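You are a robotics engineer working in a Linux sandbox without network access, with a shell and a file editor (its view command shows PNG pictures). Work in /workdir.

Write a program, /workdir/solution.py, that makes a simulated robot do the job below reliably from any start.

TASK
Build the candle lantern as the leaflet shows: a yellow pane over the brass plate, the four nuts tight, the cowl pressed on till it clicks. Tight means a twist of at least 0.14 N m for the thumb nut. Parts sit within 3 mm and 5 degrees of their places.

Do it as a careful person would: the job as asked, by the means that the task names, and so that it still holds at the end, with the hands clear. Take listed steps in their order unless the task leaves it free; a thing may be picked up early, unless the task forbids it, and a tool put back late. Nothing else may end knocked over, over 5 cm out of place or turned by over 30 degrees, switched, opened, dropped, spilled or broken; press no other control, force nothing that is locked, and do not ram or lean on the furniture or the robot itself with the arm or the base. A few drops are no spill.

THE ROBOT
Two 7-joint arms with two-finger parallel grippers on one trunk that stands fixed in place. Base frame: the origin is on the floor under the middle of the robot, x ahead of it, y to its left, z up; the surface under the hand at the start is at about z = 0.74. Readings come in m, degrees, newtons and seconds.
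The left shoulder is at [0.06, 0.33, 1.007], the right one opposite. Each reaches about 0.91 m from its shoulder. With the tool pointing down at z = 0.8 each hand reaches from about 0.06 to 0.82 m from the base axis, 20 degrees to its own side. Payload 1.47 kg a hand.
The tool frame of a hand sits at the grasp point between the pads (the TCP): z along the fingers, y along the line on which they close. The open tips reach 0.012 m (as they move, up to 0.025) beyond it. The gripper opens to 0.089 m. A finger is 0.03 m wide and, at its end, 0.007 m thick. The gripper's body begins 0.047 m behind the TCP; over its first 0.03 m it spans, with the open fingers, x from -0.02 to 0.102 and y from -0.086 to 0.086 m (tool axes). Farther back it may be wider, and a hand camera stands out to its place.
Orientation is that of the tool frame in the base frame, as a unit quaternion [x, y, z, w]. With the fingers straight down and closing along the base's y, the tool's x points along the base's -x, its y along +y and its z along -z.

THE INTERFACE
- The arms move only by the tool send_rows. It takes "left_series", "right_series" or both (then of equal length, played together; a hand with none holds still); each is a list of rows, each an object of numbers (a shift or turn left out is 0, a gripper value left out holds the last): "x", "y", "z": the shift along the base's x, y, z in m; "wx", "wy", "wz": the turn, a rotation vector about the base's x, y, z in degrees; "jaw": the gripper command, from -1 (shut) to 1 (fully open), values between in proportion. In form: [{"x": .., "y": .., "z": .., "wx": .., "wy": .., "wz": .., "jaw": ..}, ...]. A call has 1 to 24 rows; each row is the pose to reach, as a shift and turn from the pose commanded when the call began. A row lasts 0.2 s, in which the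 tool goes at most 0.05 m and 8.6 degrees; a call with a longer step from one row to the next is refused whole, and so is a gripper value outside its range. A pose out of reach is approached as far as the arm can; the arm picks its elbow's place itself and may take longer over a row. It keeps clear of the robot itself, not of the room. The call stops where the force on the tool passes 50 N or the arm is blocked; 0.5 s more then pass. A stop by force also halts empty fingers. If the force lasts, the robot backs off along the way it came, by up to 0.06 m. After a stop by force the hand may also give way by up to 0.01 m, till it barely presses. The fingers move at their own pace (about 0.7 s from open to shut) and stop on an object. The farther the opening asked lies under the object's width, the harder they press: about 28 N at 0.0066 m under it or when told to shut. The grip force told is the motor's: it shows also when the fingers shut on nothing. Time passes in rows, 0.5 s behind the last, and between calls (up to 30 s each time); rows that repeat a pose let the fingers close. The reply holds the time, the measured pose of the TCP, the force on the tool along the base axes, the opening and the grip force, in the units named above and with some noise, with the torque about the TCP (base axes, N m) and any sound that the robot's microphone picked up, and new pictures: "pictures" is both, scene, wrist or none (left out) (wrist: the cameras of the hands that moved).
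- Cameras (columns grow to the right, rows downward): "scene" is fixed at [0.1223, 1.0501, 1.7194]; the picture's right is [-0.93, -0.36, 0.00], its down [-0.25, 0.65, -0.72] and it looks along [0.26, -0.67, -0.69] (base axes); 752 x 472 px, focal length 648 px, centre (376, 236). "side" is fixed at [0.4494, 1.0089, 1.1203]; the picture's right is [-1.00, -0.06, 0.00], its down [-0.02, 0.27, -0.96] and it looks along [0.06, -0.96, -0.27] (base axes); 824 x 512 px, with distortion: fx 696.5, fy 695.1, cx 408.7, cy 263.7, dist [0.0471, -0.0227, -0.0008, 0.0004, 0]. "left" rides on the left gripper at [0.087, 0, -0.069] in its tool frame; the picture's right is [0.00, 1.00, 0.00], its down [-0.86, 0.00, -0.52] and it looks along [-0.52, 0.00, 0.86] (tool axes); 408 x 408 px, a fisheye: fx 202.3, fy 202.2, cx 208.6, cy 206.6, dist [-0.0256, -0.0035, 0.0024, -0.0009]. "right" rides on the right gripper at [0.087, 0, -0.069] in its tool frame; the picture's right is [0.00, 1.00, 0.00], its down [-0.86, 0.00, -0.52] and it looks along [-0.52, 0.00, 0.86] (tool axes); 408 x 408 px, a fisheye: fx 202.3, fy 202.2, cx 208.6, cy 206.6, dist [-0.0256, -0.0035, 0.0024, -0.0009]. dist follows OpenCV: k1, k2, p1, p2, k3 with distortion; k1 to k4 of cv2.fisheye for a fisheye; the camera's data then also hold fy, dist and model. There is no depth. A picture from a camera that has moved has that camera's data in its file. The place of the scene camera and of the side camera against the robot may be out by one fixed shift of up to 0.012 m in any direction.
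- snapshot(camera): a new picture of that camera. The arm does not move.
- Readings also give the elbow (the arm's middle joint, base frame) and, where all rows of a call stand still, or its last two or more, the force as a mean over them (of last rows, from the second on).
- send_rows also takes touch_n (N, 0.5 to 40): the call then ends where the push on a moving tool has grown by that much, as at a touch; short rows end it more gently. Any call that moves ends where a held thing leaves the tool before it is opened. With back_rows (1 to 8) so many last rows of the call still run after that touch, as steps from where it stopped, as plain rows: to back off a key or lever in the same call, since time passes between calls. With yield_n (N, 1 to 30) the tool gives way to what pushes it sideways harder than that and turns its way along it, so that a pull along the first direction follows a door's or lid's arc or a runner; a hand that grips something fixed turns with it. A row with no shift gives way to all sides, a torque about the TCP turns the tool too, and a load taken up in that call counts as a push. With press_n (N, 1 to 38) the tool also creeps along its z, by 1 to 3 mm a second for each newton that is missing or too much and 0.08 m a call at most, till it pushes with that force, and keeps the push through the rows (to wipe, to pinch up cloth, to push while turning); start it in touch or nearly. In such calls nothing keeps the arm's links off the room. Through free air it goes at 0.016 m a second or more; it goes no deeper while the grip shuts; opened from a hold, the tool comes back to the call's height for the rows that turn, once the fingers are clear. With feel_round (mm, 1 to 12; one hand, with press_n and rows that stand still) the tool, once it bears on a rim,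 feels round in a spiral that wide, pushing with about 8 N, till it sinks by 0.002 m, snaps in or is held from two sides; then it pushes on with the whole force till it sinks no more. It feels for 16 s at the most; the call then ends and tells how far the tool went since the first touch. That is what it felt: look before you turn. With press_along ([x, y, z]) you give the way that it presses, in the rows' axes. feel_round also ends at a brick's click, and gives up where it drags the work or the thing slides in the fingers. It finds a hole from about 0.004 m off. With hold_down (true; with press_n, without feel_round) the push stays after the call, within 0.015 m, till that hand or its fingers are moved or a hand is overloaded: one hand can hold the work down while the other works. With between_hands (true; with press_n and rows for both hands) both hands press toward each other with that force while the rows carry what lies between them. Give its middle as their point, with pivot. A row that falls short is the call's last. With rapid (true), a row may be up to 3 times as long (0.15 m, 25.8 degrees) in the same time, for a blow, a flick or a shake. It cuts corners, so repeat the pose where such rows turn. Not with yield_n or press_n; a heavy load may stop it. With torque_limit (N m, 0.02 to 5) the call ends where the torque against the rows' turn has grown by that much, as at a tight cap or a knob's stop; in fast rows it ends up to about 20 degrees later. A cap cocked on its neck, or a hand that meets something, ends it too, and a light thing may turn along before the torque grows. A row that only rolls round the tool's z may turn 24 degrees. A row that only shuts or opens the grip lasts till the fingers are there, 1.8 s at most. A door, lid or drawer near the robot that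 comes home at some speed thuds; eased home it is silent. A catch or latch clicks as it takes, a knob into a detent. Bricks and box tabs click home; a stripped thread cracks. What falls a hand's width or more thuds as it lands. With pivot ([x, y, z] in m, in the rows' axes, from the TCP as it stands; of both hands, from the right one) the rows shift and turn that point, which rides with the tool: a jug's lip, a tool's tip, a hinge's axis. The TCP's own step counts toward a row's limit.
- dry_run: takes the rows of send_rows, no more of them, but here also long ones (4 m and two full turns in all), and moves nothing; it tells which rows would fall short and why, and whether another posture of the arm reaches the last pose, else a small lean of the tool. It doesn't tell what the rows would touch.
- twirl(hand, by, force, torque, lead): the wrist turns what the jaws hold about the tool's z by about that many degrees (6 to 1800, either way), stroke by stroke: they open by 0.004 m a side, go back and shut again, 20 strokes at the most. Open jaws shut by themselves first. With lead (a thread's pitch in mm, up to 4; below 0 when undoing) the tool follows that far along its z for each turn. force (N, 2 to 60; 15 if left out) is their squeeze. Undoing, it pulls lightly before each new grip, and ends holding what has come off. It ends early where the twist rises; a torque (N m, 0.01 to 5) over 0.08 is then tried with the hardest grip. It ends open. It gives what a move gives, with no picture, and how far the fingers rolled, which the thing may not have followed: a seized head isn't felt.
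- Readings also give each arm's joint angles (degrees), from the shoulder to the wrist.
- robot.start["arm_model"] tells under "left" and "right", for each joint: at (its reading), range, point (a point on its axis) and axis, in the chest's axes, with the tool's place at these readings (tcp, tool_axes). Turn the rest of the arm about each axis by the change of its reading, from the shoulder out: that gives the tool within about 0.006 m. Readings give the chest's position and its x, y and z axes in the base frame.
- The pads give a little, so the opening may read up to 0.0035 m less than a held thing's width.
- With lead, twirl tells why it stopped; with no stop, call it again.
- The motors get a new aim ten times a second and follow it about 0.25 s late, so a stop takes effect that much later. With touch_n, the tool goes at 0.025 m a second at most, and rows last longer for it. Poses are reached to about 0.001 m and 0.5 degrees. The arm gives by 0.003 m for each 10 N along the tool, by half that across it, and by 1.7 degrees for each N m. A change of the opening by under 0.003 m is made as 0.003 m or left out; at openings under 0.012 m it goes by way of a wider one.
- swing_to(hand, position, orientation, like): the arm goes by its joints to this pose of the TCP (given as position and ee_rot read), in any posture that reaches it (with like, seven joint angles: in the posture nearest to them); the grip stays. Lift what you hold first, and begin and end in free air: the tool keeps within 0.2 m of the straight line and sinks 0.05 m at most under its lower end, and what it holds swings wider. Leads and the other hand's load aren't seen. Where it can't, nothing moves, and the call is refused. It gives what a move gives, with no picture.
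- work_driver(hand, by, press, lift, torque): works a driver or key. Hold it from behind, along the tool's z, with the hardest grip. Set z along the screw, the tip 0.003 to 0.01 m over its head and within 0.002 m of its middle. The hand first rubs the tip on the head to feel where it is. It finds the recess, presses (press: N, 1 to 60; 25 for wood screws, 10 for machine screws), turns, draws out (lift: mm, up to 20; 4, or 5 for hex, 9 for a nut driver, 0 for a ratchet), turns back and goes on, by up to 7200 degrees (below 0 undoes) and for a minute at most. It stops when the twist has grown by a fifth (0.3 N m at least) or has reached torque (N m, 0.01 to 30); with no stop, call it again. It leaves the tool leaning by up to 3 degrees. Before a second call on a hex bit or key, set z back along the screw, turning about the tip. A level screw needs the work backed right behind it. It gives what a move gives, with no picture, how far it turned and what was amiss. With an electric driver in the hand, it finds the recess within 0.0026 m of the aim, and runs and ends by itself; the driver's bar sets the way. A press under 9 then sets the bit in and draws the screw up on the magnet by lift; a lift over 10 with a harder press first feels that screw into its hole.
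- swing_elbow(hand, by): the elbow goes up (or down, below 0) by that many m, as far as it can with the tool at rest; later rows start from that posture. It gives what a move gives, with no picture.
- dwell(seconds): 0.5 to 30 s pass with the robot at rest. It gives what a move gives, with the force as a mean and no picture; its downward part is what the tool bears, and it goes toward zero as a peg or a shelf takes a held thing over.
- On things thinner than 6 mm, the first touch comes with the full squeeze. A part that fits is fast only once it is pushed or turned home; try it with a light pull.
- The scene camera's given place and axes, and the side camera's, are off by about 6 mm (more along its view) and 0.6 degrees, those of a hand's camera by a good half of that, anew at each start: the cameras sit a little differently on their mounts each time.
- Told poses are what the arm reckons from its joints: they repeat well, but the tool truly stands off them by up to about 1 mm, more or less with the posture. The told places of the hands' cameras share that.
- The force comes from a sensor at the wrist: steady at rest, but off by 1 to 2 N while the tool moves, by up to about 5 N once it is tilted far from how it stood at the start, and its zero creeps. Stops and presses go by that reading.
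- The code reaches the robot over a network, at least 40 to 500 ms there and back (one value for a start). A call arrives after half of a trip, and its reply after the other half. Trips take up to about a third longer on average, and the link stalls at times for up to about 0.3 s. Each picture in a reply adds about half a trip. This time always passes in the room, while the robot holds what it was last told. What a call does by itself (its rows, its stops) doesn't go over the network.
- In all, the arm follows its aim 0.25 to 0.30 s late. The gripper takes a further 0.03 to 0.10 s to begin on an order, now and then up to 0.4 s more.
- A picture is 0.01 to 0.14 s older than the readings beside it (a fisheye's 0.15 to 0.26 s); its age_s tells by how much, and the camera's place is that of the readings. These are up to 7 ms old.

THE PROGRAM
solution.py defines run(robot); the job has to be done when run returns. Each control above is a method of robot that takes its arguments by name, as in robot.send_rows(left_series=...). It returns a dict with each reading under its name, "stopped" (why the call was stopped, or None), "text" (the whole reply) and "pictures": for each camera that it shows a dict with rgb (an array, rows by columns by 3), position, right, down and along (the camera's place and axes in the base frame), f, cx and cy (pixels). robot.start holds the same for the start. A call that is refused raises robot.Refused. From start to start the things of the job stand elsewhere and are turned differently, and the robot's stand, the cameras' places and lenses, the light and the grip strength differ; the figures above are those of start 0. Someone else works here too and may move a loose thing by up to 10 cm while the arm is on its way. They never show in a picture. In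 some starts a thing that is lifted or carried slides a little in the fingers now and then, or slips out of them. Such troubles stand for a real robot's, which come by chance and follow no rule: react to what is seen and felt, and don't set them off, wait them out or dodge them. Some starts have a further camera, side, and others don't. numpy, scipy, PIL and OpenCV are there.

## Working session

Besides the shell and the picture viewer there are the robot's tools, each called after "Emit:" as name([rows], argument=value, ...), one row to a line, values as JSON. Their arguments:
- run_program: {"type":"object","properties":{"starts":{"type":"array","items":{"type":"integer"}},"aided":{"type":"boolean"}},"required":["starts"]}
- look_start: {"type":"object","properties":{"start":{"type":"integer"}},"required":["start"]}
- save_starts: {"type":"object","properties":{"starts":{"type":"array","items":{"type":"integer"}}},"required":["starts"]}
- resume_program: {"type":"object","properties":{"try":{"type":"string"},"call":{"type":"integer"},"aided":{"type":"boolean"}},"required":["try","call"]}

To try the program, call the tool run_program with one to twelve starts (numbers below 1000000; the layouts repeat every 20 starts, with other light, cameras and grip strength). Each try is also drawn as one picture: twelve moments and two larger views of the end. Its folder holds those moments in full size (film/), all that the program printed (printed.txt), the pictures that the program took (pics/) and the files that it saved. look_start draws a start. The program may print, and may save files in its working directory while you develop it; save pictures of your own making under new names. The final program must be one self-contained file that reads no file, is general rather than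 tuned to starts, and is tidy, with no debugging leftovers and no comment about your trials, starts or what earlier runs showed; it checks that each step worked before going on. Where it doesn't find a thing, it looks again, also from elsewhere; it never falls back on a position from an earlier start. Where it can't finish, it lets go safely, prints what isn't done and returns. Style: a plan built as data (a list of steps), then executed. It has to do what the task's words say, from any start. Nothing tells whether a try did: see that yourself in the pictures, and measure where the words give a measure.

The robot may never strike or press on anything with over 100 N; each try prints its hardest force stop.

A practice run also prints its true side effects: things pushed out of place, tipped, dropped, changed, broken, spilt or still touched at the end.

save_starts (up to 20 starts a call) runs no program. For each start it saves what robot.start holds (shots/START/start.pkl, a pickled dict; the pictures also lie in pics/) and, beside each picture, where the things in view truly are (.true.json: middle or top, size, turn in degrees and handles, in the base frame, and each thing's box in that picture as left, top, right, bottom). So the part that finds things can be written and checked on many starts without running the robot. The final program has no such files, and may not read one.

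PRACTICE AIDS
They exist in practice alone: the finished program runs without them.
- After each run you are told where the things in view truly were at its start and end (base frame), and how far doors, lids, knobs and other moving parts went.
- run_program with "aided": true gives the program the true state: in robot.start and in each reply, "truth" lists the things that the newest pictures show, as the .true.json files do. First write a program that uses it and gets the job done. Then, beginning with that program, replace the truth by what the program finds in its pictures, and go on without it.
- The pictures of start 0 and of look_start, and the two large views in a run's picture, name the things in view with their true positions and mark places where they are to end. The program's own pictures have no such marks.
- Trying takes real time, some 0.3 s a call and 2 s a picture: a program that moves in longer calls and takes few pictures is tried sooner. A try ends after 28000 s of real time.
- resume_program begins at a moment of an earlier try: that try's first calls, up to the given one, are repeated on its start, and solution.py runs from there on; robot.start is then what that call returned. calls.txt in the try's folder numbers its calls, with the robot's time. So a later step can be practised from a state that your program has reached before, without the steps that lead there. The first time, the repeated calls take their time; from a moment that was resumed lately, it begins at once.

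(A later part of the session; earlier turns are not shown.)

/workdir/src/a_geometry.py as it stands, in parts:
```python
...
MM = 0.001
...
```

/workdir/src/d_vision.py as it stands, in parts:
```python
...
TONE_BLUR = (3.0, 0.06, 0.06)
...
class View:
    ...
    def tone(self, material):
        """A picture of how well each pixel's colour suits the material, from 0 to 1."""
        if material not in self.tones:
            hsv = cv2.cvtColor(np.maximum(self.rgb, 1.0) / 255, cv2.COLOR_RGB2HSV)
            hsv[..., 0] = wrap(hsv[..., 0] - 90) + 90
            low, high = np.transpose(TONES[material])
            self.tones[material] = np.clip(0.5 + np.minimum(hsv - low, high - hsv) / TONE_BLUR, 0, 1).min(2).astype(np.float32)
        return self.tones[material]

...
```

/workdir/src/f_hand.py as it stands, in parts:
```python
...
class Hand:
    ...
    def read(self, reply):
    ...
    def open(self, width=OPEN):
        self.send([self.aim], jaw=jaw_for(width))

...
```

```bash
cd /workdir && cat src/g_bench.py src/i_plan.py dev/harness.py dev/mk.py
```

```text
# ---------------------------------------------------------------------------
# The bench: what is where, moving over it, and looking
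# ---------------------------------------------------------------------------

PARK = (0.36, 0.56, 1.05)
SURVEY = {"left": [(0.36, 0.44, -45), (0.54, 0.42, -135), (0.54, 0.20, 135), (0.36, 0.24, 45)],
          "right": [(0.36, -0.38, 45), (0.54, -0.36, 135), (0.54, -0.14, -135), (0.36, -0.12, -45)]}
SURVEY_HEIGHT = 1.0
KIT = (BASE, FRAME, HOOD, CANDLE, POST, TEAL_PANE, YELLOW_PANE, DISH, COWL, NUT)
ON_TABLE = pose(z=TABLE_HEIGHT)


def area_around(point, radius):
    return np.maximum(point[:2] - radius, SEARCH_AREA[0]), np.minimum(point[:2] + radius, SEARCH_AREA[1])


def attitudes(kind):
    """The ways in which a part may rest."""
    return [ON_TABLE] + [shifted(ON_TABLE, z=kind.stand)] * (kind.stand > 0)


class Bench:
    def __init__(self, robot):
        self.robot = robot
        self.hands = [Hand(robot, "left"), Hand(robot, "right")]
        self.parts, self.base, self.overview = [], None, []

    def standing(self, *without):
        return [part for part in self.parts if not part.held and part not in without]

    def lantern(self):
        return [part for part in self.parts if part.seat is not None]

    def loose(self, *kinds):
        return [part for part in self.standing() if part.kind in kinds and part.seat is None]

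    def scene(self, *without):
        return scene_of(self.standing(*without))

    # Moving

    def clearance(self, tool, gap, *without):
        """The room between the gripper and the table or the things on it, up to 30 mm."""
        gripper = gripper_shape(gap)
        corners = apply(tool, gripper.corners())
        room = [0.03, 20 * (corners[:, 2].min() - TABLE_HEIGHT)]
        for part in self.standing(*without):
            if part.kind is LEAFLET:
                room.append(part.shape.distance(apply(inverse(part.value), corners)).min() - 8 * MM)
            elif apart(part.value, tool) < 0.3:
                local = apply(inverse(tool) @ part.value, part.cloud)
                room.append(gripper.distance(local[np.hypot(local[:, 0], local[:, 1]) < 0.14]).min(initial=1.0))
        return min(room)

    def travel_height(self, below=0.025):
        """The height of the TCP at which what hangs this far below it clears everything."""
        tops = [part.top for part in self.standing() if part.kind is not LEAFLET]
        return max(tops + [TABLE_HEIGHT + 0.1]) + 0.03 + below

    def cost(self, hand, tool, gap, below, *without):
        """How awkward it is to come down to this pose; infinite if it cannot be done."""
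        above = at_height(tool, max(tool[2, 3], self.travel_height(below)))
        if not (hand.reaches(tool) and hand.reaches(above)):
            return math.inf
        room = min(self.clearance(at_height(tool, z), gap, *without) for z in np.linspace(tool[2, 3], above[2, 3], 3))
        if room < MM:
            return math.inf
        roll = abs(hand.roll(tool)) / 120
        return 0.01 / room + 0.2 * roll + roll ** 4 + max(0.0, hand.stretch(above) - 0.6) / 0.02

    def rise(self, hand):
        height = self.travel_height(hand.hanging())
        if hand.tool[2, 3] < height - 3 * MM:
            hand.move(at_height(hand.aim, height))

    def travel(self, hand, goal, jaw=None):
        """Bring the hand to where it is over goal and clear of everything, with the other hand out of the way."""
        for other in self.hands:
            if other is not hand:
                self.park(other)
        self.rise(hand)
        hand.move(at_height(goal, max(self.travel_height(hand.hanging(goal)), goal[2, 3])), jaw=jaw)

    def park(self, hand):
        goal = downward(PARK[0], hand.side * PARK[1], PARK[2], 180)
        if apart(hand.tool, goal) > 0.02:
            self.rise(hand)
            hand.move(goal)

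    # Looking

    def survey(self):
        """Pictures of the whole table, from both hands."""
        views = []
        for hand in self.hands:
            for x, y, yaw in SURVEY[hand.name]:
                self.travel(hand, downward(x, y, SURVEY_HEIGHT, yaw))
                views.append(hand.look())
        self.overview = views
        return views

    def look_from(self, spot, bearing, distance):
        """A picture of spot from this side of it, as a list that is empty if no hand gets there."""
        eye = spot[:2] + distance * pose(yaw=bearing)[:2, 0]
        hands = [hand for hand in self.hands if hand.held] or sorted(self.hands, key=lambda hand: math.dist(hand.tool[:2, 3], eye))
        for hand, swivel in itertools.product(hands, (0, 35, -35)):
            tool = downward(*eye, self.travel_height(hand.hanging()), bearing + 180 + swivel) @ pose(-MOUNT[0, 3])
            if hand.reaches(tool, EASY_REACH) and self.clearance(tool, OPEN) > 0.02:
                self.travel(hand, tool)
                return [hand.look()]
        return []

    def look_around(self, spot, distance=0.14):
        return [view for bearing in (180, 270, 0, 90) for view in self.look_from(spot, bearing, distance)]

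    def refine(self, views, parts, extra=(), reaches=(5.0, 3.0, 1.5, 1.0)):
        unknowns = [view.slack for view in views] + list(extra)
        fit([(view, parts) for view in views], unknowns, self.scene(*parts), reaches)

    def find_kit(self):
        """Find every part, and with their help how the cameras sit on the hands."""
        for hand in reversed(self.hands):
            hand.swing(downward(PARK[0], hand.side * 0.44, PARK[2], 180))
        views, mounts = self.survey(), [hand.mount for hand in self.hands]
        self.parts = [Part(LEAFLET, place) for _, place in candidates(views, LEAFLET, ON_TABLE, SEARCH_AREA)[:1]]
        large = []
        for kind in KIT[:4]:
            likely = (Part(kind, place) for _, place in candidates(views, kind, ON_TABLE, SEARCH_AREA))
            large += itertools.islice((part for part in likely if not part.overlaps(self.parts + large)), 1)
        for part in large:
            part.rest(4 * MM, 5)
        self.refine(views, large, mounts, (8.0, 6.0, 4.0, 2.5, 1.5))
        self.find_missing(views, SEARCH_AREA)
        for part in self.loose(*KIT):
            part.rest(4 * MM, 5)
        self.refine(views, self.loose(*KIT), mounts, (3.0, 1.5, 1.0))
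        dbg("mounts", *[offset_from(MOUNT, mount.value) * S6 for mount in mounts])
        for bearing in (180, 270, 0, 90):
            if self.missing():
                views = views + [view for y in (0.4, 0.05, -0.3) for view in self.look_from(np.array([0.46, y]), bearing, 0.12)]
                self.find_missing(views, SEARCH_AREA)
        if self.missing():
            raise Trouble("not found: " + ", ".join(kind.name for kind in self.missing()))
        self.base = self.loose(BASE)[0]
        self.base.seat = np.eye(4)
        self.place_racks()
        for post in self.loose(POST):
            self.find_grooves(views, post)

    def missing(self):
        return [kind for kind in KIT if sum(part.kind is kind for part in self.parts) < kind.count]

    def find_missing(self, views, area):
        for kind in self.missing():
            count = kind.count - sum(part.kind is kind for part in self.parts)
            self.parts += recognise(views, kind, self.standing(), count, attitudes(kind), area)

    def place_racks(self):
        """The racks are under the posts and the panes."""
        for rack, kinds, across in ((POST_RACK, (POST,), 0), (PANE_RACK, PANES, 90)):
            spots = np.array([part.value[:2, 3] for part in self.loose(*kinds)])
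            along = np.linalg.svd(spots - spots.mean(0))[2][0]
            yaw = math.degrees(math.atan2(along[1], along[0])) + across
            self.parts.append(Part(rack, pose(*spots.mean(0), TABLE_HEIGHT, yaw)))

    def find_grooves(self, views, post):
        """Turn the post's frame to where the pictures show its grooves; returns how clearly they do."""
        scores = groove_scores(views, post, self.scene(post))
        post.value = post.value @ pose(yaw=SIDES[scores.argmax()])
        dbg("grooves", scores)
        return np.diff(np.sort(scores))[-1]

    def find_plate(self, views):
        """Turn the base's frame so that the brass plate is on its -y side, or opposite, which serves as well."""
        tried = set()
        while True:
            scores = plate_scores(views, self.base, self.scene(self.base))
            on_x, on_y = scores[::2].max(), scores[1::2].max()
            dbg("plate", scores * 100)
            if abs(on_x - on_y) > 0.02 and (max(on_x, on_y) > 0.015 or min(on_x, on_y) < -0.015):
                break
            if len(tried) == 4:
                raise Trouble("the brass plate is not to be seen")
            side = max(set(range(4)) - tried, key=lambda side: scores[side])
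            tried.add(side)
            views = views + self.look_from(self.base.middle, yaw_of(self.base.value) + SIDES[side], HALF + 0.14)
        if on_x > on_y:
            self.move_lantern(self.base.value @ pose(yaw=90))

    def move_lantern(self, place):
        for part in self.lantern():
            part.value = place @ part.seat

    def sight_lantern(self, views):
        """Follow the lantern as a whole, then let each of its parts settle; returns whether it is there."""
        parts, back = self.lantern(), inverse(self.base.value)
        shape = Shape()
        for part in parts:
            shape.add(part.shape, back @ part.value)
        whole = Body(shape, self.base.value, (3 * MM, 3 * MM, 0.2 * MM), (*LEVEL, 3))
        others, slacks = self.scene(*parts) + views[-1].load, [view.slack for view in views]
        fit([(view, [whole]) for view in views], slacks, others, (6.0, 4.0, 2.5, 1.5))
        if whole.support < 0.5:
            dbg("LANTERN LOST", whole)
            return False
        self.move_lantern(shifted(pose(yaw=yaw_of(whole.value)), *whole.value[:2, 3], TABLE_HEIGHT))
        for part in parts:
            part.value = whole.value @ part.seat
            play, tilt, twist = (0.05, 0.02, 0.05) if part is self.base else (0.5, 0.35, 1.5) if part.kind is POST else (0.7, 0.05, 0.7)
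            part.expect(np.array([play, play, 0.3]) * MM, (tilt, tilt, twist if part.kind.period else 0.01))
        fit([(view, parts) for view in views], slacks, others, (2.0, 1.5, 1.0))
        dbg("lantern", self.base, round(whole.support, 2))
        return True

    def seek_lantern(self):
        """Find the lantern again after it has been moved."""
        slab = next((part for part in self.lantern() if part.kind is FRAME), self.base)
        for distance in (0.14, 0.22):
            old, views = self.base.value, self.look_around(self.base.middle, distance)
            attitude, area = shifted(ON_TABLE, z=slab.seat[2, 3]), area_around(self.base.middle, distance + 0.1)
            for _, place in candidates(views, slab.kind, attitude, area)[:4]:
                yaw = yaw_of(old) + wrap(yaw_of(place) - yaw_of(old), 90)
                self.move_lantern(pose(*place[:2, 3], TABLE_HEIGHT, yaw))
                if self.sight_lantern(views):
                    return self.find_plate(views)
            self.move_lantern(old)
        raise Trouble("the lantern is not to be found")

    def seek(self, spot):
        """Bring what is known about the loose parts up to date, first near spot and then all over the table."""
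        for area in (area_around(spot, 0.18), SEARCH_AREA):
            views = self.survey() if area is SEARCH_AREA else self.look_around(spot)
            if np.all((area[0] < self.base.middle[:2]) & (self.base.middle[:2] < area[1])) and not self.sight_lantern(views):
                self.seek_lantern()
            for part in self.loose(*KIT):
                if np.all((area[0] < part.middle[:2]) & (part.middle[:2] < area[1])) and len(best_views(views, part)) > 1:
                    if polish(views, part, self.scene(part), 3 * MM) < LIKELY:
                        dbg("gone", part)
                        self.parts.remove(part)
            self.find_missing(views, area)
            for post in self.loose(POST):
                if len(best_views(views, post)) > 1:
                    self.find_grooves(views, post)
            if not self.missing():
                return


# ---------------------------------------------------------------------------
# The plan
# ---------------------------------------------------------------------------

RECESS, POCKET = 13 * MM, 13 * MM
POST_TOP = POCKET + POST_LENGTH
FRAME_TOP = POST_TOP + FRAME_THICKNESS
HOOD_FOOT = FRAME_TOP - 6.5 * MM
COWL_FOOT = HOOD_FOOT + 41 * MM


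def make_plan():
    """The leaflet's steps, in the frame of a base whose brass plate is on its -y side."""
    plan = [Step("the dish into the recess", DISH, pose(z=RECESS), PLATE_TOP),
            Step("the candle into the dish", CANDLE, pose(z=RECESS + 3 * MM), RECESS + 16 * MM, DISH)]
    plan += [Step(f"post {i + 1} over its rod", POST, pose(x, y, POCKET, 180 + 90 * i), ROD_TOP)
             for i, (x, y) in enumerate(CORNERS)]
    plan += [Step(f"{kind.name} {i % 2 + 1} into its grooves", kind, pose(yaw=yaw) @ pose(0, -ROD, PLATE_TOP), POST_TOP, POST)
             for i, (kind, yaw) in enumerate([(YELLOW_PANE, 0), (YELLOW_PANE, 180), (TEAL_PANE, 90), (TEAL_PANE, 270)])]
    plan += [Step("the frame over the rods", FRAME, pose(z=POST_TOP), ROD_TOP)]
    plan += [Step(f"nut {i + 1} tight", NUT, pose(x, y, FRAME_TOP), ROD_TOP, BASE, 5 * MM, Builder.tighten)
             for i, (x, y) in enumerate(CORNERS[::2] + CORNERS[1::2])]
    plan += [Step("the hood into the frame", HOOD, pose(z=HOOD_FOOT), FRAME_TOP, FRAME),
             Step("the cowl on the chimney", COWL, pose(z=COWL_FOOT), HOOD_FOOT + 50 * MM, HOOD, 8 * MM, Builder.press_home)]
    return plan


def run(robot):
    builder, plan, done = Builder(robot), make_plan(), 0
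    try:
        if STATE:
            restore(builder, STATE); done = STATE["step"]
        else:
            builder.find_kit()
            builder.carry_out(builder.bring_base)
        for step in plan[done:]:
            keep(builder, done)
            builder.carry_out(builder.install, step)
            done += 1
    except (Trouble, robot.Refused) as trouble:
        print(f"Stopped, as {trouble}. Not done: " + "; ".join(step.name for step in plan[done:done + 1]))
    for hand in builder.hands:
        builder.park(hand)

import pickle as _pk, time as _tm, traceback as _tb
S6=np.array([1e3,1e3,1e3,57.3,57.3,57.3])
_LOG=[]
def _fmt(a):
    if isinstance(a,Body):
        return f"[{getattr(getattr(a,'kind',None),'name','')} {(a.value[:3,3]*1000).round(2)} yaw {yaw_of(a.value):.2f} n {(a.value[:2,2]*57.3).round(2)} sup {a.support:.2f}/{a.count}]"
    if isinstance(a,float): return f"{a:.4g}"
    return str(a)
def dbg(*a): _LOG.append(f"{REC.n if REC else 0}: "+" ".join(_fmt(x) for x in a))
def say(r): return [l for l in r['text'].split('\n') if not l.startswith(('left_','right_','chest','t:')) and 'joints allow' not in l]
_STATES={}
def keep(b,i):
    _STATES[i]=dict(call=REC.n,parts=[(p.kind.name,p.value,p.seat) for p in b.parts],hands=[(h.mount.value,h.aim) for h in b.hands],start={k:REC.start[k] for k in('arm_model','chest position')})
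    dbg('KEEP',i)
def restore(b,st):
    K={k.name:k for k in globals().values() if isinstance(k,Kind)}
    b.parts=[]
    for n,v,seat in st['parts']: p=Part(K[n],v); p.seat=seat; b.parts.append(p)
    b.base=next(p for p in b.parts if p.kind is BASE)
    for h,(m,aim,*_) in zip(b.hands,st['hands']): h.mount.value=m; h.aim=aim
class _Rec:
    def __init__(s,r): s.r=r; s.start=r.start; s.Refused=r.Refused; s.log=[('start',{},r.start)]; s.n=0
    def __getattr__(s,k):
        f=getattr(s.r,k)
        def g(**kw):
            s.n+=1
            try: r=f(**kw)
            except s.Refused as e:
                s.log.append((k,kw,('refused',str(e)))); raise
            s.log.append((k,kw,r)); return r
        return g
_run=run
STATE=None
REC=None
def run(robot):
    global REC
    np.set_printoptions(suppress=True,precision=2,linewidth=200)
    REC=_Rec(robot); t=_tm.time()
    if STATE: REC.start={**STATE['start'],**REC.start}; REC.n=STATE['call']; REC.log=[('start',{},REC.start)]*(REC.n+1)
    try: _run(REC)
    except Exception: print(_tb.format_exc()[-700:])
    finally:
        _pk.dump(REC.log,open('log.pkl','wb')); _pk.dump(_STATES,open('states.pkl','wb')); open('dbg.txt','w').write("\n".join(_LOG)+"\n"); print('SLID',sum('SLID' in l for l in _LOG),'hops',sum('lowered' in l for l in _LOG),'calls',REC.n,'real',round(_tm.time()-t),'cpu',round(_tm.process_time()))
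"""mk.py body [run key]: build solution.py from src + dev/body, optionally resuming from a kept state"""
import sys,glob,pickle,base64
s=''.join(open(f).read() for f in sorted(glob.glob('/workdir/src/*.py')))
if sys.argv[1]!='-': s+=open(f'/workdir/dev/{sys.argv[1]}.py').read()
s+=open('/workdir/dev/harness.py').read()
if len(sys.argv)>2:
    d=glob.glob(f'/workdir/runs/{sys.argv[2]}*/')[0]; st=pickle.load(open(d+'states.pkl','rb'))[int(sys.argv[3])]; st['step']=int(sys.argv[3])
    s+=f"\nimport base64\nSTATE=_pk.loads(base64.b64decode({base64.b64encode(pickle.dumps(st))!r}))\n"; print('resume',d,'call',st['call'])
open('/workdir/solution.py','w').write(s); compile(s,'s','exec')
```

```bash
cd /workdir && cat src/h_builder.py dev/eng.py dev/t18.py dev/show.py
```

```text
# ---------------------------------------------------------------------------
# Handling the parts
# ---------------------------------------------------------------------------

TOUCH = 3.5
ROOM = 16 * MM          # how much wider the fingers open to pass a part
HOPS = [pose(x * MM, y * MM, 0, yaw) for x, y, yaw in
        [(0, 0, 0), (0, 0.8, 0), (0, -0.8, 0), (0, 0, 1), (0, 0, -1), (0.8, 0, 0), (-0.8, 0, 0)]]
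LEAD, TWIST = 0.8, 0.2  # of a nut: mm for each turn, and N m


@dataclass
class Step:
    """One part of the leaflet: what goes where in the base's frame."""
    name: str
    kind: Kind
    seat: np.ndarray
    entry: float            # the height of its foot where it first meets the lantern
    host: Kind = BASE       # the sort of part that takes it
    proud: float = 0.0      # how far above its seat it comes to rest if it is only set on
    finish: object = None   # what brings it home from there

    def seats(self):
        return [self.seat @ pose(yaw=yaw) for yaw in np.arange(0, 360, self.kind.period or 30)]


@dataclass
class Way:
    """How a part gets from where it is to a place."""
    cost: float
    hand: Hand = None
    grip: np.ndarray = None
    index: int = 0


class Builder(Bench):
    def __init__(self, robot):
        super().__init__(robot)
        self.barred = []    # poses that an arm has turned out not to reach

    # Choosing

    def ways(self, part, places, leans=(0,), hands=None):
        """The best way to take the part to one of places."""
        kind, best = part.kind, Way(math.inf)
        for hand in hands or self.hands:
            placing = {}
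            for grip in (grip for lean in leans for grip in kind.grips(lean)):
                tool = part.value @ grip
                if any(other is hand and np.allclose(tool, barred, atol=0.1) for other, barred in self.barred):
                    continue
                cost = self.cost(hand, tool, kind.width + ROOM, grip[2, 3], part) + (180 - tilt_of(tool)) / 10
                for index, place in enumerate(places if cost < best.cost else []):
                    key = (np.round(place @ grip, 4) + 0.0).tobytes()
                    if key not in placing:
                        placing[key] = self.cost(hand, place @ grip, kind.width + 10 * MM, grip[2, 3], part)
                    if cost + placing[key] < best.cost:
                        best = Way(cost + placing[key], hand, grip, index)
        return best

    def free_spots(self, part):
        """Places on the table for the part, those with the most room and nearest to it first."""
        spots = np.mgrid[0.30:0.61:0.02, -0.24:0.45:0.02].reshape(2, -1).T
        radius = np.hypot(*part.cloud[:, :2].T).max() * (0.85 if part.kind.period == 90 else 1.0)
        things = np.vstack([apply(other.value, other.cloud[other.cloud[:, 2] < 0.1][::3])[:, :2] for other in self.standing(part)])
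        room = np.array([np.linalg.norm(things - spot, axis=1).min() for spot in spots]) - radius
        rating = np.minimum(room, 0.06) - 0.05 * np.linalg.norm(spots - part.middle[:2], axis=1)
        return [pose(*spots[i], TABLE_HEIGHT) for i in np.argsort(-rating) if room[i] > 0.015]

    # Picking up and putting down

    def sight_loose(self, views, part, spread):
        """Fit the part to pictures taken on the way to it; returns whether it is there."""
        before = part.value
        part.rest(spread, spread / MM, 0.5 * MM)
        self.refine(views, [part], reaches=(7.0, 4.0, 2.5, 1.5, 1.0))
        share = cover(views[-1:], part, self.scene(part))
        dbg("sight", part, round(share, 2), (part.value - before)[:3, 3] * 1000)
        if part.support < 0.45 or share < 0.3:
            part.value = before
            return False
        return True

    def pick(self, hand, part, grip):
        kind = part.kind
        self.travel(hand, part.value @ grip @ pose(0, 0.04), jaw=jaw_for(kind.width + ROOM))
        views = [hand.look()]
        if not self.sight_loose(views, part, 4 * MM):
            raise Moved(f"the {kind.name} is not where it was")
        goal = part.value @ grip
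        self.travel(hand, goal)
        hand.lower([(goal[2, 3] + kind.height - kind.tips + 0.02, 0.01)], TOUCH)
        views.append(hand.look())
        if not self.sight_loose(views if kind not in PANES else views[1:], part, 0.2 * MM if kind in PANES else 2 * MM):
            raise Moved(f"the {kind.name} is not where it was")
        if kind is POST:
            before = part.value
            self.find_grooves(self.overview + views, part)
            if not np.allclose(part.value, before):
                raise Trouble("the post's grooves face another way")
        goal = part.value @ grip
        hand.move(at_height(goal, hand.aim[2, 3] - 8 * MM), 0.01)
        hand.lower([(goal[2, 3], 0.01)], TOUCH)
        if hand.tool[2, 3] > goal[2, 3] + 2 * MM:
            raise Moved(f"the fingers met something on the way down to the {kind.name}")
        hand.shut()
        dbg("shut", hand.gap, hand.force)
        if abs(hand.gap + 0.5 * MM - kind.width) > min(3 * MM, 0.5 * kind.width):
            hand.open(kind.width + ROOM)
            raise Moved(f"the {kind.name} is not between the fingers")
        off = offset_from(hand.tool, goal) * [1, 0, 1, 0, 1, 0]     # the pads centre it and square it up
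        part.grasp = part.value = nudged(np.eye(4), off) @ inverse(grip)
        part.held, hand.held = True, part
        hand.move(shifted(hand.aim, z=0.02), 0.007)
        self.rise(hand)

    def release(self, hand):
        part = hand.held
        part.value, part.held, hand.held = hand.tool @ part.value, False, None
        hand.open(part.kind.width + 10 * MM)

    def put_down(self, hand, place):
        part = hand.held
        goal = place @ inverse(part.value)
        self.travel(hand, goal)
        hand.lower([(goal[2, 3] + 8 * MM, 0.01), (goal[2, 3] - 4 * MM, 1.5 * MM)], TOUCH)
        dbg("put down, short", (hand.tool[2, 3] - goal[2, 3]) * 1000)
        if hand.tool[2, 3] - goal[2, 3] > part.kind.height - part.kind.tips:
            raise Trouble(f"something is in the way of the {part.kind.name}")
        self.release(hand)
        part.value = place
        self.rise(hand)

    def relay(self, part, suits, turns):
        """Set the part down elsewhere on the table, at a spot that suits what is to follow."""
        for spot in self.free_spots(part):
            places = [spot @ pose(yaw=yaw_of(part.value) + yaw) for yaw in turns]
            if suits(places[0]):
                way = self.ways(part, places)
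                if way.cost > 4:
                    way = self.ways(part, places, (0, 12, -12, 24, -24))
                if way.hand:
                    dbg("RELAY", part.kind.name, way.hand.name, way.cost, 180 - tilt_of(way.grip), spot[:2, 3])
                    self.take(way, part)
                    return self.put_down(way.hand, places[way.index])
        raise Trouble(f"the {part.kind.name} cannot be brought within reach")

    def take(self, way, part):
        try:
            self.pick(way.hand, part, way.grip)
        except OutOfReach:
            if not part.held:
                self.barred.append((way.hand, part.value @ way.grip))
            raise

    # Fitting a part to the lantern

    def sight_held(self, view, part):
        """Find the part between the fingers, where it may have slid down."""
        others, down = self.scene(), -view.tool[2, :3]
        slides = np.arange(-3, (part.kind.height - part.kind.tips) / MM, 1.5) * MM
        places = [shifted(part.grasp, *(slide * down)) for slide in slides]
        pixels = pixels_over(view, np.vstack([apply(view.tool @ place, part.shape.corners()) for place in places]), (24, 140))
        edges, tones = [], []
        for part.value in places:
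            edges.append(likeness(view, part, others))
            tones.append(tones_on(view, part, others, pixels))
        scores = np.array(edges) + 20 * np.array([(tone - 0.5).sum() for tone in tones]) / (len(tones[2]) + 20)
        best = int(np.argmax(scores - 0.8 * (np.abs(slides) > 2 * MM)))
        slid = abs(slides[best]) > 2 * MM
        part.value = places[best] if slid else part.grasp
        part.expect((0.6 * MM, 0.4 * MM, 2 * MM if slid else 0.6 * MM), (0.12, 0.6 if slid else 0.25, 0.35), inverse(part.value))
        if not part.kind.period:
            part.weight[5, 5] += 1e8
        fit([(view, [part])], (), others, (2.5, 1.5, 1.0))
        view.load = [(part.shape, part.place(view))]
        dbg("held", "SLID" if slid else "", round(slides[best] * 1000), (part.value - part.grasp)[:3, 3] * 1000, part, np.round(scores, 1)[:12])

    def entrance(self, step, seat):
        """Where the seat is, going by the tops of the one or two parts that take the new one."""
        hosts = sorted((part for part in self.lantern() if part.kind is step.host), key=lambda part: apart(part.seat, seat))[:2]
        back = inverse(self.base.value)
        tops = [apply(back @ host.value, (0, 0, host.kind.height)) for host in hosts]
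        seats = [host.seat[:3, 3] for host in hosts]
        if len(hosts) == 1:
            twist = yaw_of(back @ hosts[0].value @ inverse(hosts[0].seat))
        else:
            twist = math.degrees(np.cross(unit(seats[1] - seats[0]), unit(tops[1] - tops[0]))[2])
        return self.base.value @ pose(*np.mean(tops, 0)[:2], 0, twist) @ pose(*-np.mean(seats, 0)[:2]) @ seat

    def aim(self, hand, step, seat):
        """Bring the held part close over its seat; returns the tool's pose with it seated."""
        part, views = hand.held, []
        hover = step.entry + 6 * MM - seat[2, 3]
        for _ in range(5):
            views = views[-1:] + [hand.look()]
            self.sight_held(views[-1], part)
            if not self.sight_lantern(views):
                self.seek_lantern()
                self.travel(hand, self.base.value @ seat @ inverse(part.value))
                views = []
                continue
            goal = self.entrance(step, seat) @ inverse(views[-1].slack.value @ part.value)
            shift, rotation = difference(goal, hand.tool)
            dbg("error", shift * 1000, rotation)
            if -shift[2] < hover + 0.02 and np.linalg.norm(shift[:2]) < 3 * MM:
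                return goal
            hand.move(at_height(goal, max(hand.aim[2, 3], goal[2, 3] + hover)))
            hand.lower([(goal[2, 3] + hover, 0.01)], TOUCH)
        raise Trouble(f"the {part.kind.name} cannot be lined up")

    def insert(self, hand, step, seat):
        """Lower the held part into its seat. Where it meets an edge, it is lifted off and set down beside that."""
        part = hand.held
        self.travel(hand, self.base.value @ seat @ inverse(part.value))
        corners = part.shape.corners()
        for _ in range(3):
            goal = self.aim(hand, step, seat)
            foot = apply(part.value, corners[corners[:, 2] < corners[:, 2].min() + 0.1 * MM])
            seated, slid = goal[2, 3], max(0.0, (part.value - part.grasp)[2, 3])
            entry = edge = seated + step.entry - seat[2, 3]
            for hop in HOPS[:3] if step.proud else HOPS:
                hand.settle(at_height(goal @ part.value @ hop @ inverse(part.value), edge + 5 * MM), foot)
                hand.lower([(entry + 1.5 * MM, 2 * MM), (entry - 4.5 * MM, 0.7 * MM), (seated + 5 * MM, 0.01),
                            (seated - slid - 4 * MM, 1.5 * MM)], 3.0)
                short = hand.tool[2, 3] - seated - step.proud
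                dbg("lowered, short", short * 1000, hand.force, hand.torque, bool(hand.stopped))
                if short < (2.5 if step.proud else 1.6) * MM:
                    return
                edge = hand.tool[2, 3] if short < 5 * MM and entry - seated > 0.03 else entry
                hand.move(at_height(hand.aim, max(edge, hand.tool[2, 3]) + 5 * MM), 0.005)
            hand.move(at_height(hand.aim, entry + 6 * MM), 0.01)
        raise Trouble(f"the {part.kind.name} does not go in")

    def tighten(self, hand, part):
        """Turn the nut down until the twist says that it is tight."""
        self.release(hand)
        turned = 0.0
        for _ in range(4):
            hand.read(self.robot.twirl(hand=hand.name, by=1800, lead=LEAD, torque=TWIST))
            turned += hand.reply.get("fingers rolled", 0.0)
            dbg("twirl", say(hand.reply), hand.tool[:3, 3] * 1000, hand.gap, hand.torque)
            if hand.stopped:
                break
        if "torque asked" not in (hand.stopped or ""):
            raise Trouble("the nut does not get tight")

    def press_home(self, hand, part):
        """Push the cowl down until it clicks: in the fingers, and failing that with the fingertips on its dome."""
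        hand.heard = ""
        hand.lower([(hand.tool[2, 3] - 14 * MM, MM)], 30)
        dbg("pressed", hand.tool[:3, 3] * 1000, hand.force, say(hand.reply))
        if "snap" not in hand.heard:
            hand.move(shifted(hand.aim, z=max(0.0, hand.force[2]) * 0.3 * MM), 0.005)
        self.release(hand)
        if "snap" not in hand.heard:
            raise Trouble("the cowl does not click")

    def confirm(self, hand, part):
        """Look whether the part sits in its seat."""
        self.rise(hand)
        aside = hand.aim @ pose(0, 0.04)
        self.travel(hand, aside if hand.reaches(aside, EASY_REACH) else hand.aim @ pose(0, -0.04))
        views = [hand.look()]
        for _ in range(2):
            if not self.sight_lantern(views):
                self.seek_lantern()
            share, off = cover(views, part, self.scene(part)), offset_from(self.base.value @ part.seat, part.value)
            dbg("confirm", part, round(share, 2), off * S6)
            if part.support > 0.45 and share > 0.3 and np.linalg.norm(off[:3]) < 2.5 * MM:
                return
            views = self.look_around(part.middle)
        part.seat = None
        raise Moved(f"the {part.kind.name} is not in its seat")

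    def install(self, step):
        seats = step.seats()
        for _ in range(3):
            parts, places = self.loose(step.kind), [self.base.value @ seat for seat in seats]
            if not parts:
                raise Moved(f"no {step.kind.name} is to be found")
            way, part = min(((self.ways(part, places), part) for part in parts), key=lambda pair: pair[0].cost)
            self.target = part
            if way.hand:
                break
            part = self.target = min(parts, key=lambda part: apart(part.value, self.base.value))
            trial = Part(step.kind, part.value)

            def suits(place):
                trial.value = place
                return self.ways(trial, places).cost < 6

            self.relay(part, suits, range(0, 360, 45))
        else:
            raise Trouble(f"no hand can bring the {step.kind.name} to its seat")
        dbg("STEP", step.name, way.hand.name, way.cost)
        self.take(way, part)
        self.insert(way.hand, step, seats[way.index])
        if step.finish:
            step.finish(self, way.hand, part)
        else:
            self.release(way.hand)
        part.seat = seats[way.index]
        part.value = self.base.value @ part.seat
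        self.confirm(way.hand, part)

    def bring_base(self):
        """See that the hand that serves the racks reaches all over the base."""
        rack = np.mean([part.middle for part in self.loose(POST, *PANES)], 0)
        hand = min(self.hands, key=lambda hand: math.dist(hand.shoulder, rack))

        def suits(place, limit=EASY_REACH):
            return all(hand.stretch(downward(*apply(place, (x, y, 0))[:2], self.travel_height(0.08), 0)) < limit for x, y in CORNERS)

        self.target = self.base
        if not suits(self.base.value, FULL_REACH - 5 * MM):
            self.relay(self.base, suits, (0,))
            if not self.sight_lantern(self.look_around(self.base.middle, HALF + 0.12)):
                self.seek_lantern()
            self.overview = self.survey()
        self.find_plate(self.overview)

    # Getting over a trouble

    def recover(self, trouble):
        """Free the hands, and find out afresh what has changed."""
        spot = self.target.middle
        for hand in self.hands:
            if hand.held and isinstance(trouble, Dropped):
                part, spot = hand.held, hand.tool[:3, 3]
                self.release(hand)
                if part is self.base:
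                    self.move_lantern(pose(*part.value[:2, 3], TABLE_HEIGHT, yaw_of(part.value)))
                else:
                    self.parts.remove(part)
            elif hand.held:
                self.set_aside(hand)
                spot = self.target.middle
            self.rise(hand)
        if isinstance(trouble, (Moved, Dropped)):
            self.seek(spot)

    def set_aside(self, hand):
        part = hand.held
        self.rise(hand)
        held, part.value = part.value, hand.tool @ part.value
        spots = [spot @ pose(yaw=yaw_of(part.value) + yaw) for spot in self.free_spots(part) for yaw in SIDES]
        part.value = held
        self.put_down(hand, next(spot for spot in spots if self.cost(hand, spot @ inverse(held), OPEN, 0.08) < math.inf))

    def carry_out(self, action, *arguments):
        for attempt in range(5):
            try:
                return action(*arguments)
            except Trouble as trouble:
                dbg("TROUBLE", type(trouble).__name__, trouble)
                print("trouble:", trouble)
                if attempt == 4:
                    raise
                self.recover(trouble)
import pickle,json,glob,sys,time
def dbg(*a): pass
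S6=None
for f in sorted(glob.glob('/workdir/src/*.py')): exec(open(f).read())
S6=np.array([1e3,1e3,1e3,57.3,57.3,57.3])
np.set_printoptions(suppress=True,precision=2,linewidth=200)
def load(run): return pickle.load(open(glob.glob(f'/workdir/runs/{run}*/log.pkl')[0],'rb'))
def logview(L,i,mount,hand=None):
    r=L[i][2]; hand=hand or [h for h in r['pictures'] if h in('left','right')][0]; p=r['pictures'][hand]
    j=i
    while hand+'_position' not in L[j][2]: j-=1
    axes=Rotation.from_matrix(np.c_[p['right'],p['down'],p['along']]).as_matrix()
    return View(p,compose(axes@MOUNT[:3,:3].T,L[j][2][hand+'_position']),mount[hand] if isinstance(mount,dict) else mount,L[j][2][hand+'_finger_gap'])
def raw(L,i,box=None,size=500):
    r=L[i][2]; im=np.asarray(list(r['pictures'].values())[0]['rgb'])[:,:,::-1]
    if box: im=im[box[1]-box[2]:box[1]+box[2],box[0]-box[2]:box[0]+box[2]]
    im=cv2.resize(im,(size,size),interpolation=cv2.INTER_CUBIC); cv2.putText(im,str(i),(5,20),0,0.6,(255,255,255),2); return im
def draw(view,bodies,others=(),k=3,crop=True,size=None):
    im=cv2.resize(view.rgb[:,:,::-1],None,fx=k,fy=k,interpolation=cv2.INTER_CUBIC).clip(0,255).astype(np.uint8); allp=[]
    for e in edges_of(view,bodies,others):
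        px=e.locate()[1]; allp.append(px)
        for p,b in zip(px,e.border):
            q=np.round((p+0.5)*k-0.5).astype(int); cv2.circle(im,(int(q[0]),int(q[1])),0 if k<5 else 1,(0,255,0) if b else (255,255,0),-1)
    if crop and allp:
        a=np.vstack(allp); c=(a.min(0)+a.max(0))/2; r=(a.max(0)-a.min(0)).max()/2+8
        x0,y0=np.maximum((c-r)*k,0).astype(int); im=im[y0:y0+int(2*r*k),x0:x0+int(2*r*k)]
    return cv2.resize(im,(size,size),interpolation=cv2.INTER_CUBIC) if size else im
def sheet(ims,cols,name='a'):
    h=max(i.shape[0] for i in ims); w=max(i.shape[1] for i in ims); rows=-(-len(ims)//cols)
    S=np.zeros((rows*h,cols*w,3),np.uint8)
    for n,i in enumerate(ims): S[n//cols*h:n//cols*h+i.shape[0],n%cols*w:n%cols*w+i.shape[1]]=i
    cv2.imwrite(f'/workdir/dev/{name}.png',S)
KINDS={k.name:k for k in list(globals().values()) if isinstance(k,Kind)}
def states(run): return pickle.load(open(glob.glob(f'/workdir/runs/{run}*/states.pkl')[0],'rb'))
def _fmt(a):
    if isinstance(a,Body):
        return f"[{getattr(getattr(a,'kind',None),'name','')} {(a.value[:3,3]*1000).round(2)} yaw {yaw_of(a.value):.2f} n {(a.value[:2,2]*57.3).round(2)} sup {a.support:.2f}/{a.count}]"
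    if isinstance(a,float): return f"{a:.4g}"
    return str(a)
def show(*a): print(" ".join(_fmt(x) for x in a))
TN={'lantern base':'base','candle dish':'dish','stub candle':'candle','grooved post':'post','yellow pane':'yellow pane','teal pane':'teal pane','top frame':'frame','copper hood':'hood','thumb nut':'nut'}
def truth(start):
    out={}
    for f in glob.glob(f'/workdir/shots/{start%20}/pics/*.true.json'):
        for t in json.load(open(f))['things']:
            if t['name'] in TN: out[(t['name'],*t['centre'])]=(KINDS[TN[t['name']]],pose(*t['centre'][:2],t['foot_top_z'][0],t['yaw']))
    return list(out.values())
def survey_views(d):
    L=pickle.load(open(d+'/log.pkl','rb')); M={h:Unknown(MOUNT,4*MM,0.4) for h in('left','right')}
    return [logview(L,i,M) for i in range(1,len(L)) if L[i][0]=='snapshot'],M
SURVEYS=sorted(glob.glob('/workdir/runs/013_*')+glob.glob('/workdir/runs/006_*'))
def startof(d): return int(d.split('start')[-1])
exec(open('/workdir/dev/eng.py').read())
L=load('011'); st=states('011')
for i,k,c in ((145,6,141),(148,6,141),(168,7,164),(171,7,164),(192,8,188),(195,8,188),(216,9,212),(219,9,212),(234,10,0),(253,11,0)):
    S=st[k]; v=logview(L,i,Unknown(S['hands'][0][0],MM,1)); b=Builder.__new__(Builder)
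    b.parts=[Part(KINDS[n],val) for n,val,seat in S['parts'] if seat is not None]
    kind=make_plan()[k].kind; p=Part(kind,np.eye(4)); p.held=True; g=kind.grips()[0]
    if kind is FRAME: g=kind.grips()[1] if 0 else min(kind.grips(),key=lambda g:abs(inverse(g)[1,3]+0.047))
    p.grasp=inverse(g); dbg=lambda *a: show(i,*a); b.sight_held(v,p)
exec(open('/workdir/dev/eng.py').read())
L=load(sys.argv[1]); box=eval(sys.argv[2]); ids=[int(a) for a in sys.argv[3:]]
ids=[next(j for j in range(i,-1,-1) if isinstance(L[j][2],dict) and L[j][2]['pictures']) for i in ids]
sheet([raw(L,i,box,420) for i in ids],min(3,len(ids)))
```

```bash
cd /workdir && sed -i 's/np.round(scores, 1)\[:12\])/np.round(scores, 1))/' src/h_builder.py && python dev/t18.py && python dev/show.py 011 "(208,260,120)" 145 148 168 171 192 195
```

```text
145 held  0 [0.17 0.18 0.02] [yellow pane [ 0.17  0.18 74.8 ] yaw -0.23 n [-0.12  0.04] sup 0.98/144] [5.6 5.8 7.5 6.4 6.7 6.4 6.5 6.2 5.8 6.1 6.3 6.4 7.4 7.5 7.4 7.6 7.8 7.7 7.6 7.7 7.9 7.8 7.8 7.7 7.6 7.4]
148 held SLID 30 [ 0.42 -0.28 31.79] [yellow pane [  0.42  -0.28 106.58] yaw 0.18 n [0.22 0.04] sup 0.93/200] [5.3 5.8 7.5 6.6 6.4 6.6 7.  6.5 6.4 6.6 6.6 6.7 6.8 8.4 8.5 8.5 8.7 8.8 8.8 8.8 8.9 8.9 9.3 9.2 9.  8.6]
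168 held SLID 22 [ 0.03  0.05 20.95] [yellow pane [ 0.03  0.05 95.74] yaw -0.00 n [-0.09  0.12] sup 0.84/238] [5.3 5.9 6.  6.  6.4 8.  8.8 7.7 7.6 8.  8.1 8.1 7.8 7.9 8.1 9.2 9.4 9.4 9.4 9.4 9.4 9.1 9.  8.9 8.7 8.5]
171 held SLID 26 [ 0.2   0.03 26.04] [yellow pane [  0.2    0.03 100.82] yaw -0.07 n [ 0.11 -0.01] sup 0.79/134] [ 5.   5.5  5.6  5.7  6.   7.5  8.4  7.5  7.6  7.8  8.   8.   7.6  7.8  7.8  8.   9.4  9.5  9.6 10.   9.7  9.9  9.7  9.7  9.5  9.3]
192 held  0 [-0.02  0.16 -0.23] [teal pane [-0.02  0.16 74.55] yaw -0.29 n [-0.01  0.04] sup 0.65/136] [ 9.9 10.4 11.3 10.1  9.5  9.1  8.8  7.8  7.5  7.7  7.5  7.2  7.3  7.1  7.1  6.9  6.9  6.6  6.5  6.3  6.2  6.1  6.   5.7  5.6  5.4]
195 held  0 [-0.27  0.15 -0.07] [teal pane [-0.27  0.15 74.71] yaw -0.30 n [0.05 0.04] sup 0.57/145] [ 9.9 10.5 11.5 10.3  9.8 10.   9.8  9.   8.7  9.   8.7  8.6  8.5  8.3  8.2  8.2  8.   7.8  7.7  7.5  7.3  7.1  7.   6.8  6.6  6.5]
216 held  0 [ 0.    0.19 -0.31] [teal pane [ 0.    0.19 74.48] yaw -0.24 n [0.06 0.04] sup 0.51/144] [ 9.9 10.4 11.2 10.   9.6  9.6  9.1  8.2  8.   8.1  7.6  7.3  7.1  7.2  7.2  6.9  6.9  6.7  6.5  6.3  6.2  6.1  5.9  5.7  5.5  5.4]
219 held  0 [ 0.04  0.29 -0.31] [teal pane [ 0.04  0.29 74.47] yaw -0.10 n [0.08 0.03] sup 0.68/145] [10.2 10.9 11.8 10.5 10.1 10.4 10.1  9.5  9.1  9.4  9.2  9.   8.9  8.8  8.7  8.6  8.4  8.3  8.2  9.6  9.6  9.5  9.5  9.3  9.1  9. ]
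234 held  0 [-0.28  0.18  0.31] [frame [ -0.28 -46.82  26.71] yaw -0.13 n [0.17 0.  ] sup 0.96/426] [ 9.4 15.3 19.  18.7  9.3  6.2  4.6  4.1]
253 held  0 [0.07 0.15 0.13] [nut [ 0.07  0.15 28.93] yaw -0.00 n [ 0. -0.] sup 0.95/37] [ 3.9  7.2  7.2  5.7  0.7 -0.9 -1.9 -2.5 -2.2 -3. ]
```

View /workdir/dev/a.png

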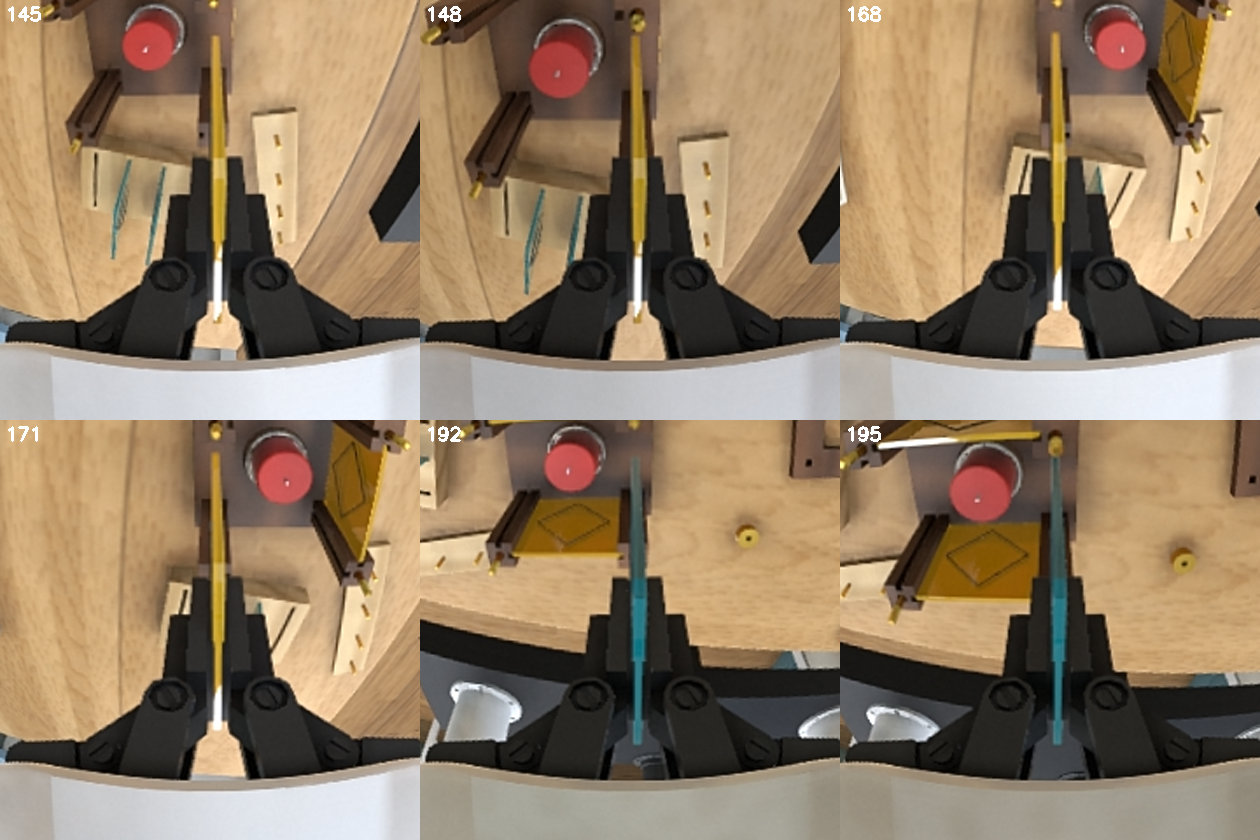

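```bash
cd /workdir && python - <<'E'
import re
p='src/h_builder.py'; s=open(p).read()
s=s.replace("""        best = int(np.argmax(scores - 0.8 * (np.abs(slides) > 2 * MM)))
""","""        beside = np.pad(scores, 2, "edge")      # the ends of a part make a sharp peak, its sides do not
        best = int(np.argmax(scores - 0.8 * np.maximum(beside[:-4], beside[4:]) - 0.5 * (np.abs(slides) > 2 * MM) - 20 * slides))
""")
s=s.replace("""        self.barred = []    # poses that an arm has turned out not to reach
""","""        self.barred = []    # poses that an arm has turned out not to reach
        self.target = None  # the part that is being worked with
""")
open(p,'w').write(s)
p='src/d_vision.py'; s=open(p).read()
s=s.replace("""            self.tones[material] = np.clip(0.5 + np.minimum(hsv - low, high - hsv) / TONE_BLUR, 0, 1).min(2).astype(np.float32)
""","""            self.tones[material] = np.clip(0.5 + np.minimum(hsv - low, high - hsv) / TONE_BLUR, 0, 1).min(2).astype(np.float32)
""")
open(p,'w').write(s)
E
python dev/t18.py | cut -c1-120; python dev/mk.py -
```

```text
145 held  0 [0.17 0.18 0.02] [yellow pane [ 0.17  0.18 74.8 ] yaw -0.23 n [-0.12  0.04] sup 0.98/144] [5.6 5.8 7.5 6.4 6
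148 held  0 [0.15 0.15 0.08] [yellow pane [ 0.15  0.15 74.86] yaw -0.29 n [-0.13  0.04] sup 0.93/146] [5.3 5.8 7.5 6.6 6
168 held SLID 6 [-0.24  0.19  6.19] [yellow pane [-0.24  0.19 80.97] yaw -0.18 n [-0.18  0.05] sup 0.98/130] [5.3 5.9 6.
171 held SLID 6 [-0.12  0.15  6.14] [yellow pane [-0.12  0.15 80.92] yaw -0.19 n [-0.19  0.05] sup 1.00/132] [ 5.   5.5 
192 held  0 [-0.02  0.16 -0.23] [teal pane [-0.02  0.16 74.55] yaw -0.29 n [-0.01  0.04] sup 0.65/136] [ 9.9 10.4 11.3 1
195 held  0 [-0.27  0.15 -0.07] [teal pane [-0.27  0.15 74.71] yaw -0.30 n [0.05 0.04] sup 0.57/145] [ 9.9 10.5 11.5 10.
216 held  0 [ 0.    0.19 -0.31] [teal pane [ 0.    0.19 74.48] yaw -0.24 n [0.06 0.04] sup 0.51/144] [ 9.9 10.4 11.2 10.
219 held  0 [ 0.04  0.29 -0.31] [teal pane [ 0.04  0.29 74.47] yaw -0.10 n [0.08 0.03] sup 0.68/145] [10.2 10.9 11.8 10.
234 held  0 [-0.28  0.18  0.31] [frame [ -0.28 -46.82  26.71] yaw -0.13 n [0.17 0.  ] sup 0.96/426] [ 9.4 15.3 19.  18.7
253 held  0 [0.07 0.15 0.13] [nut [ 0.07  0.15 28.93] yaw -0.00 n [ 0. -0.] sup 0.95/37] [ 3.9  7.2  7.2  5.7  0.7 -0.9 
```

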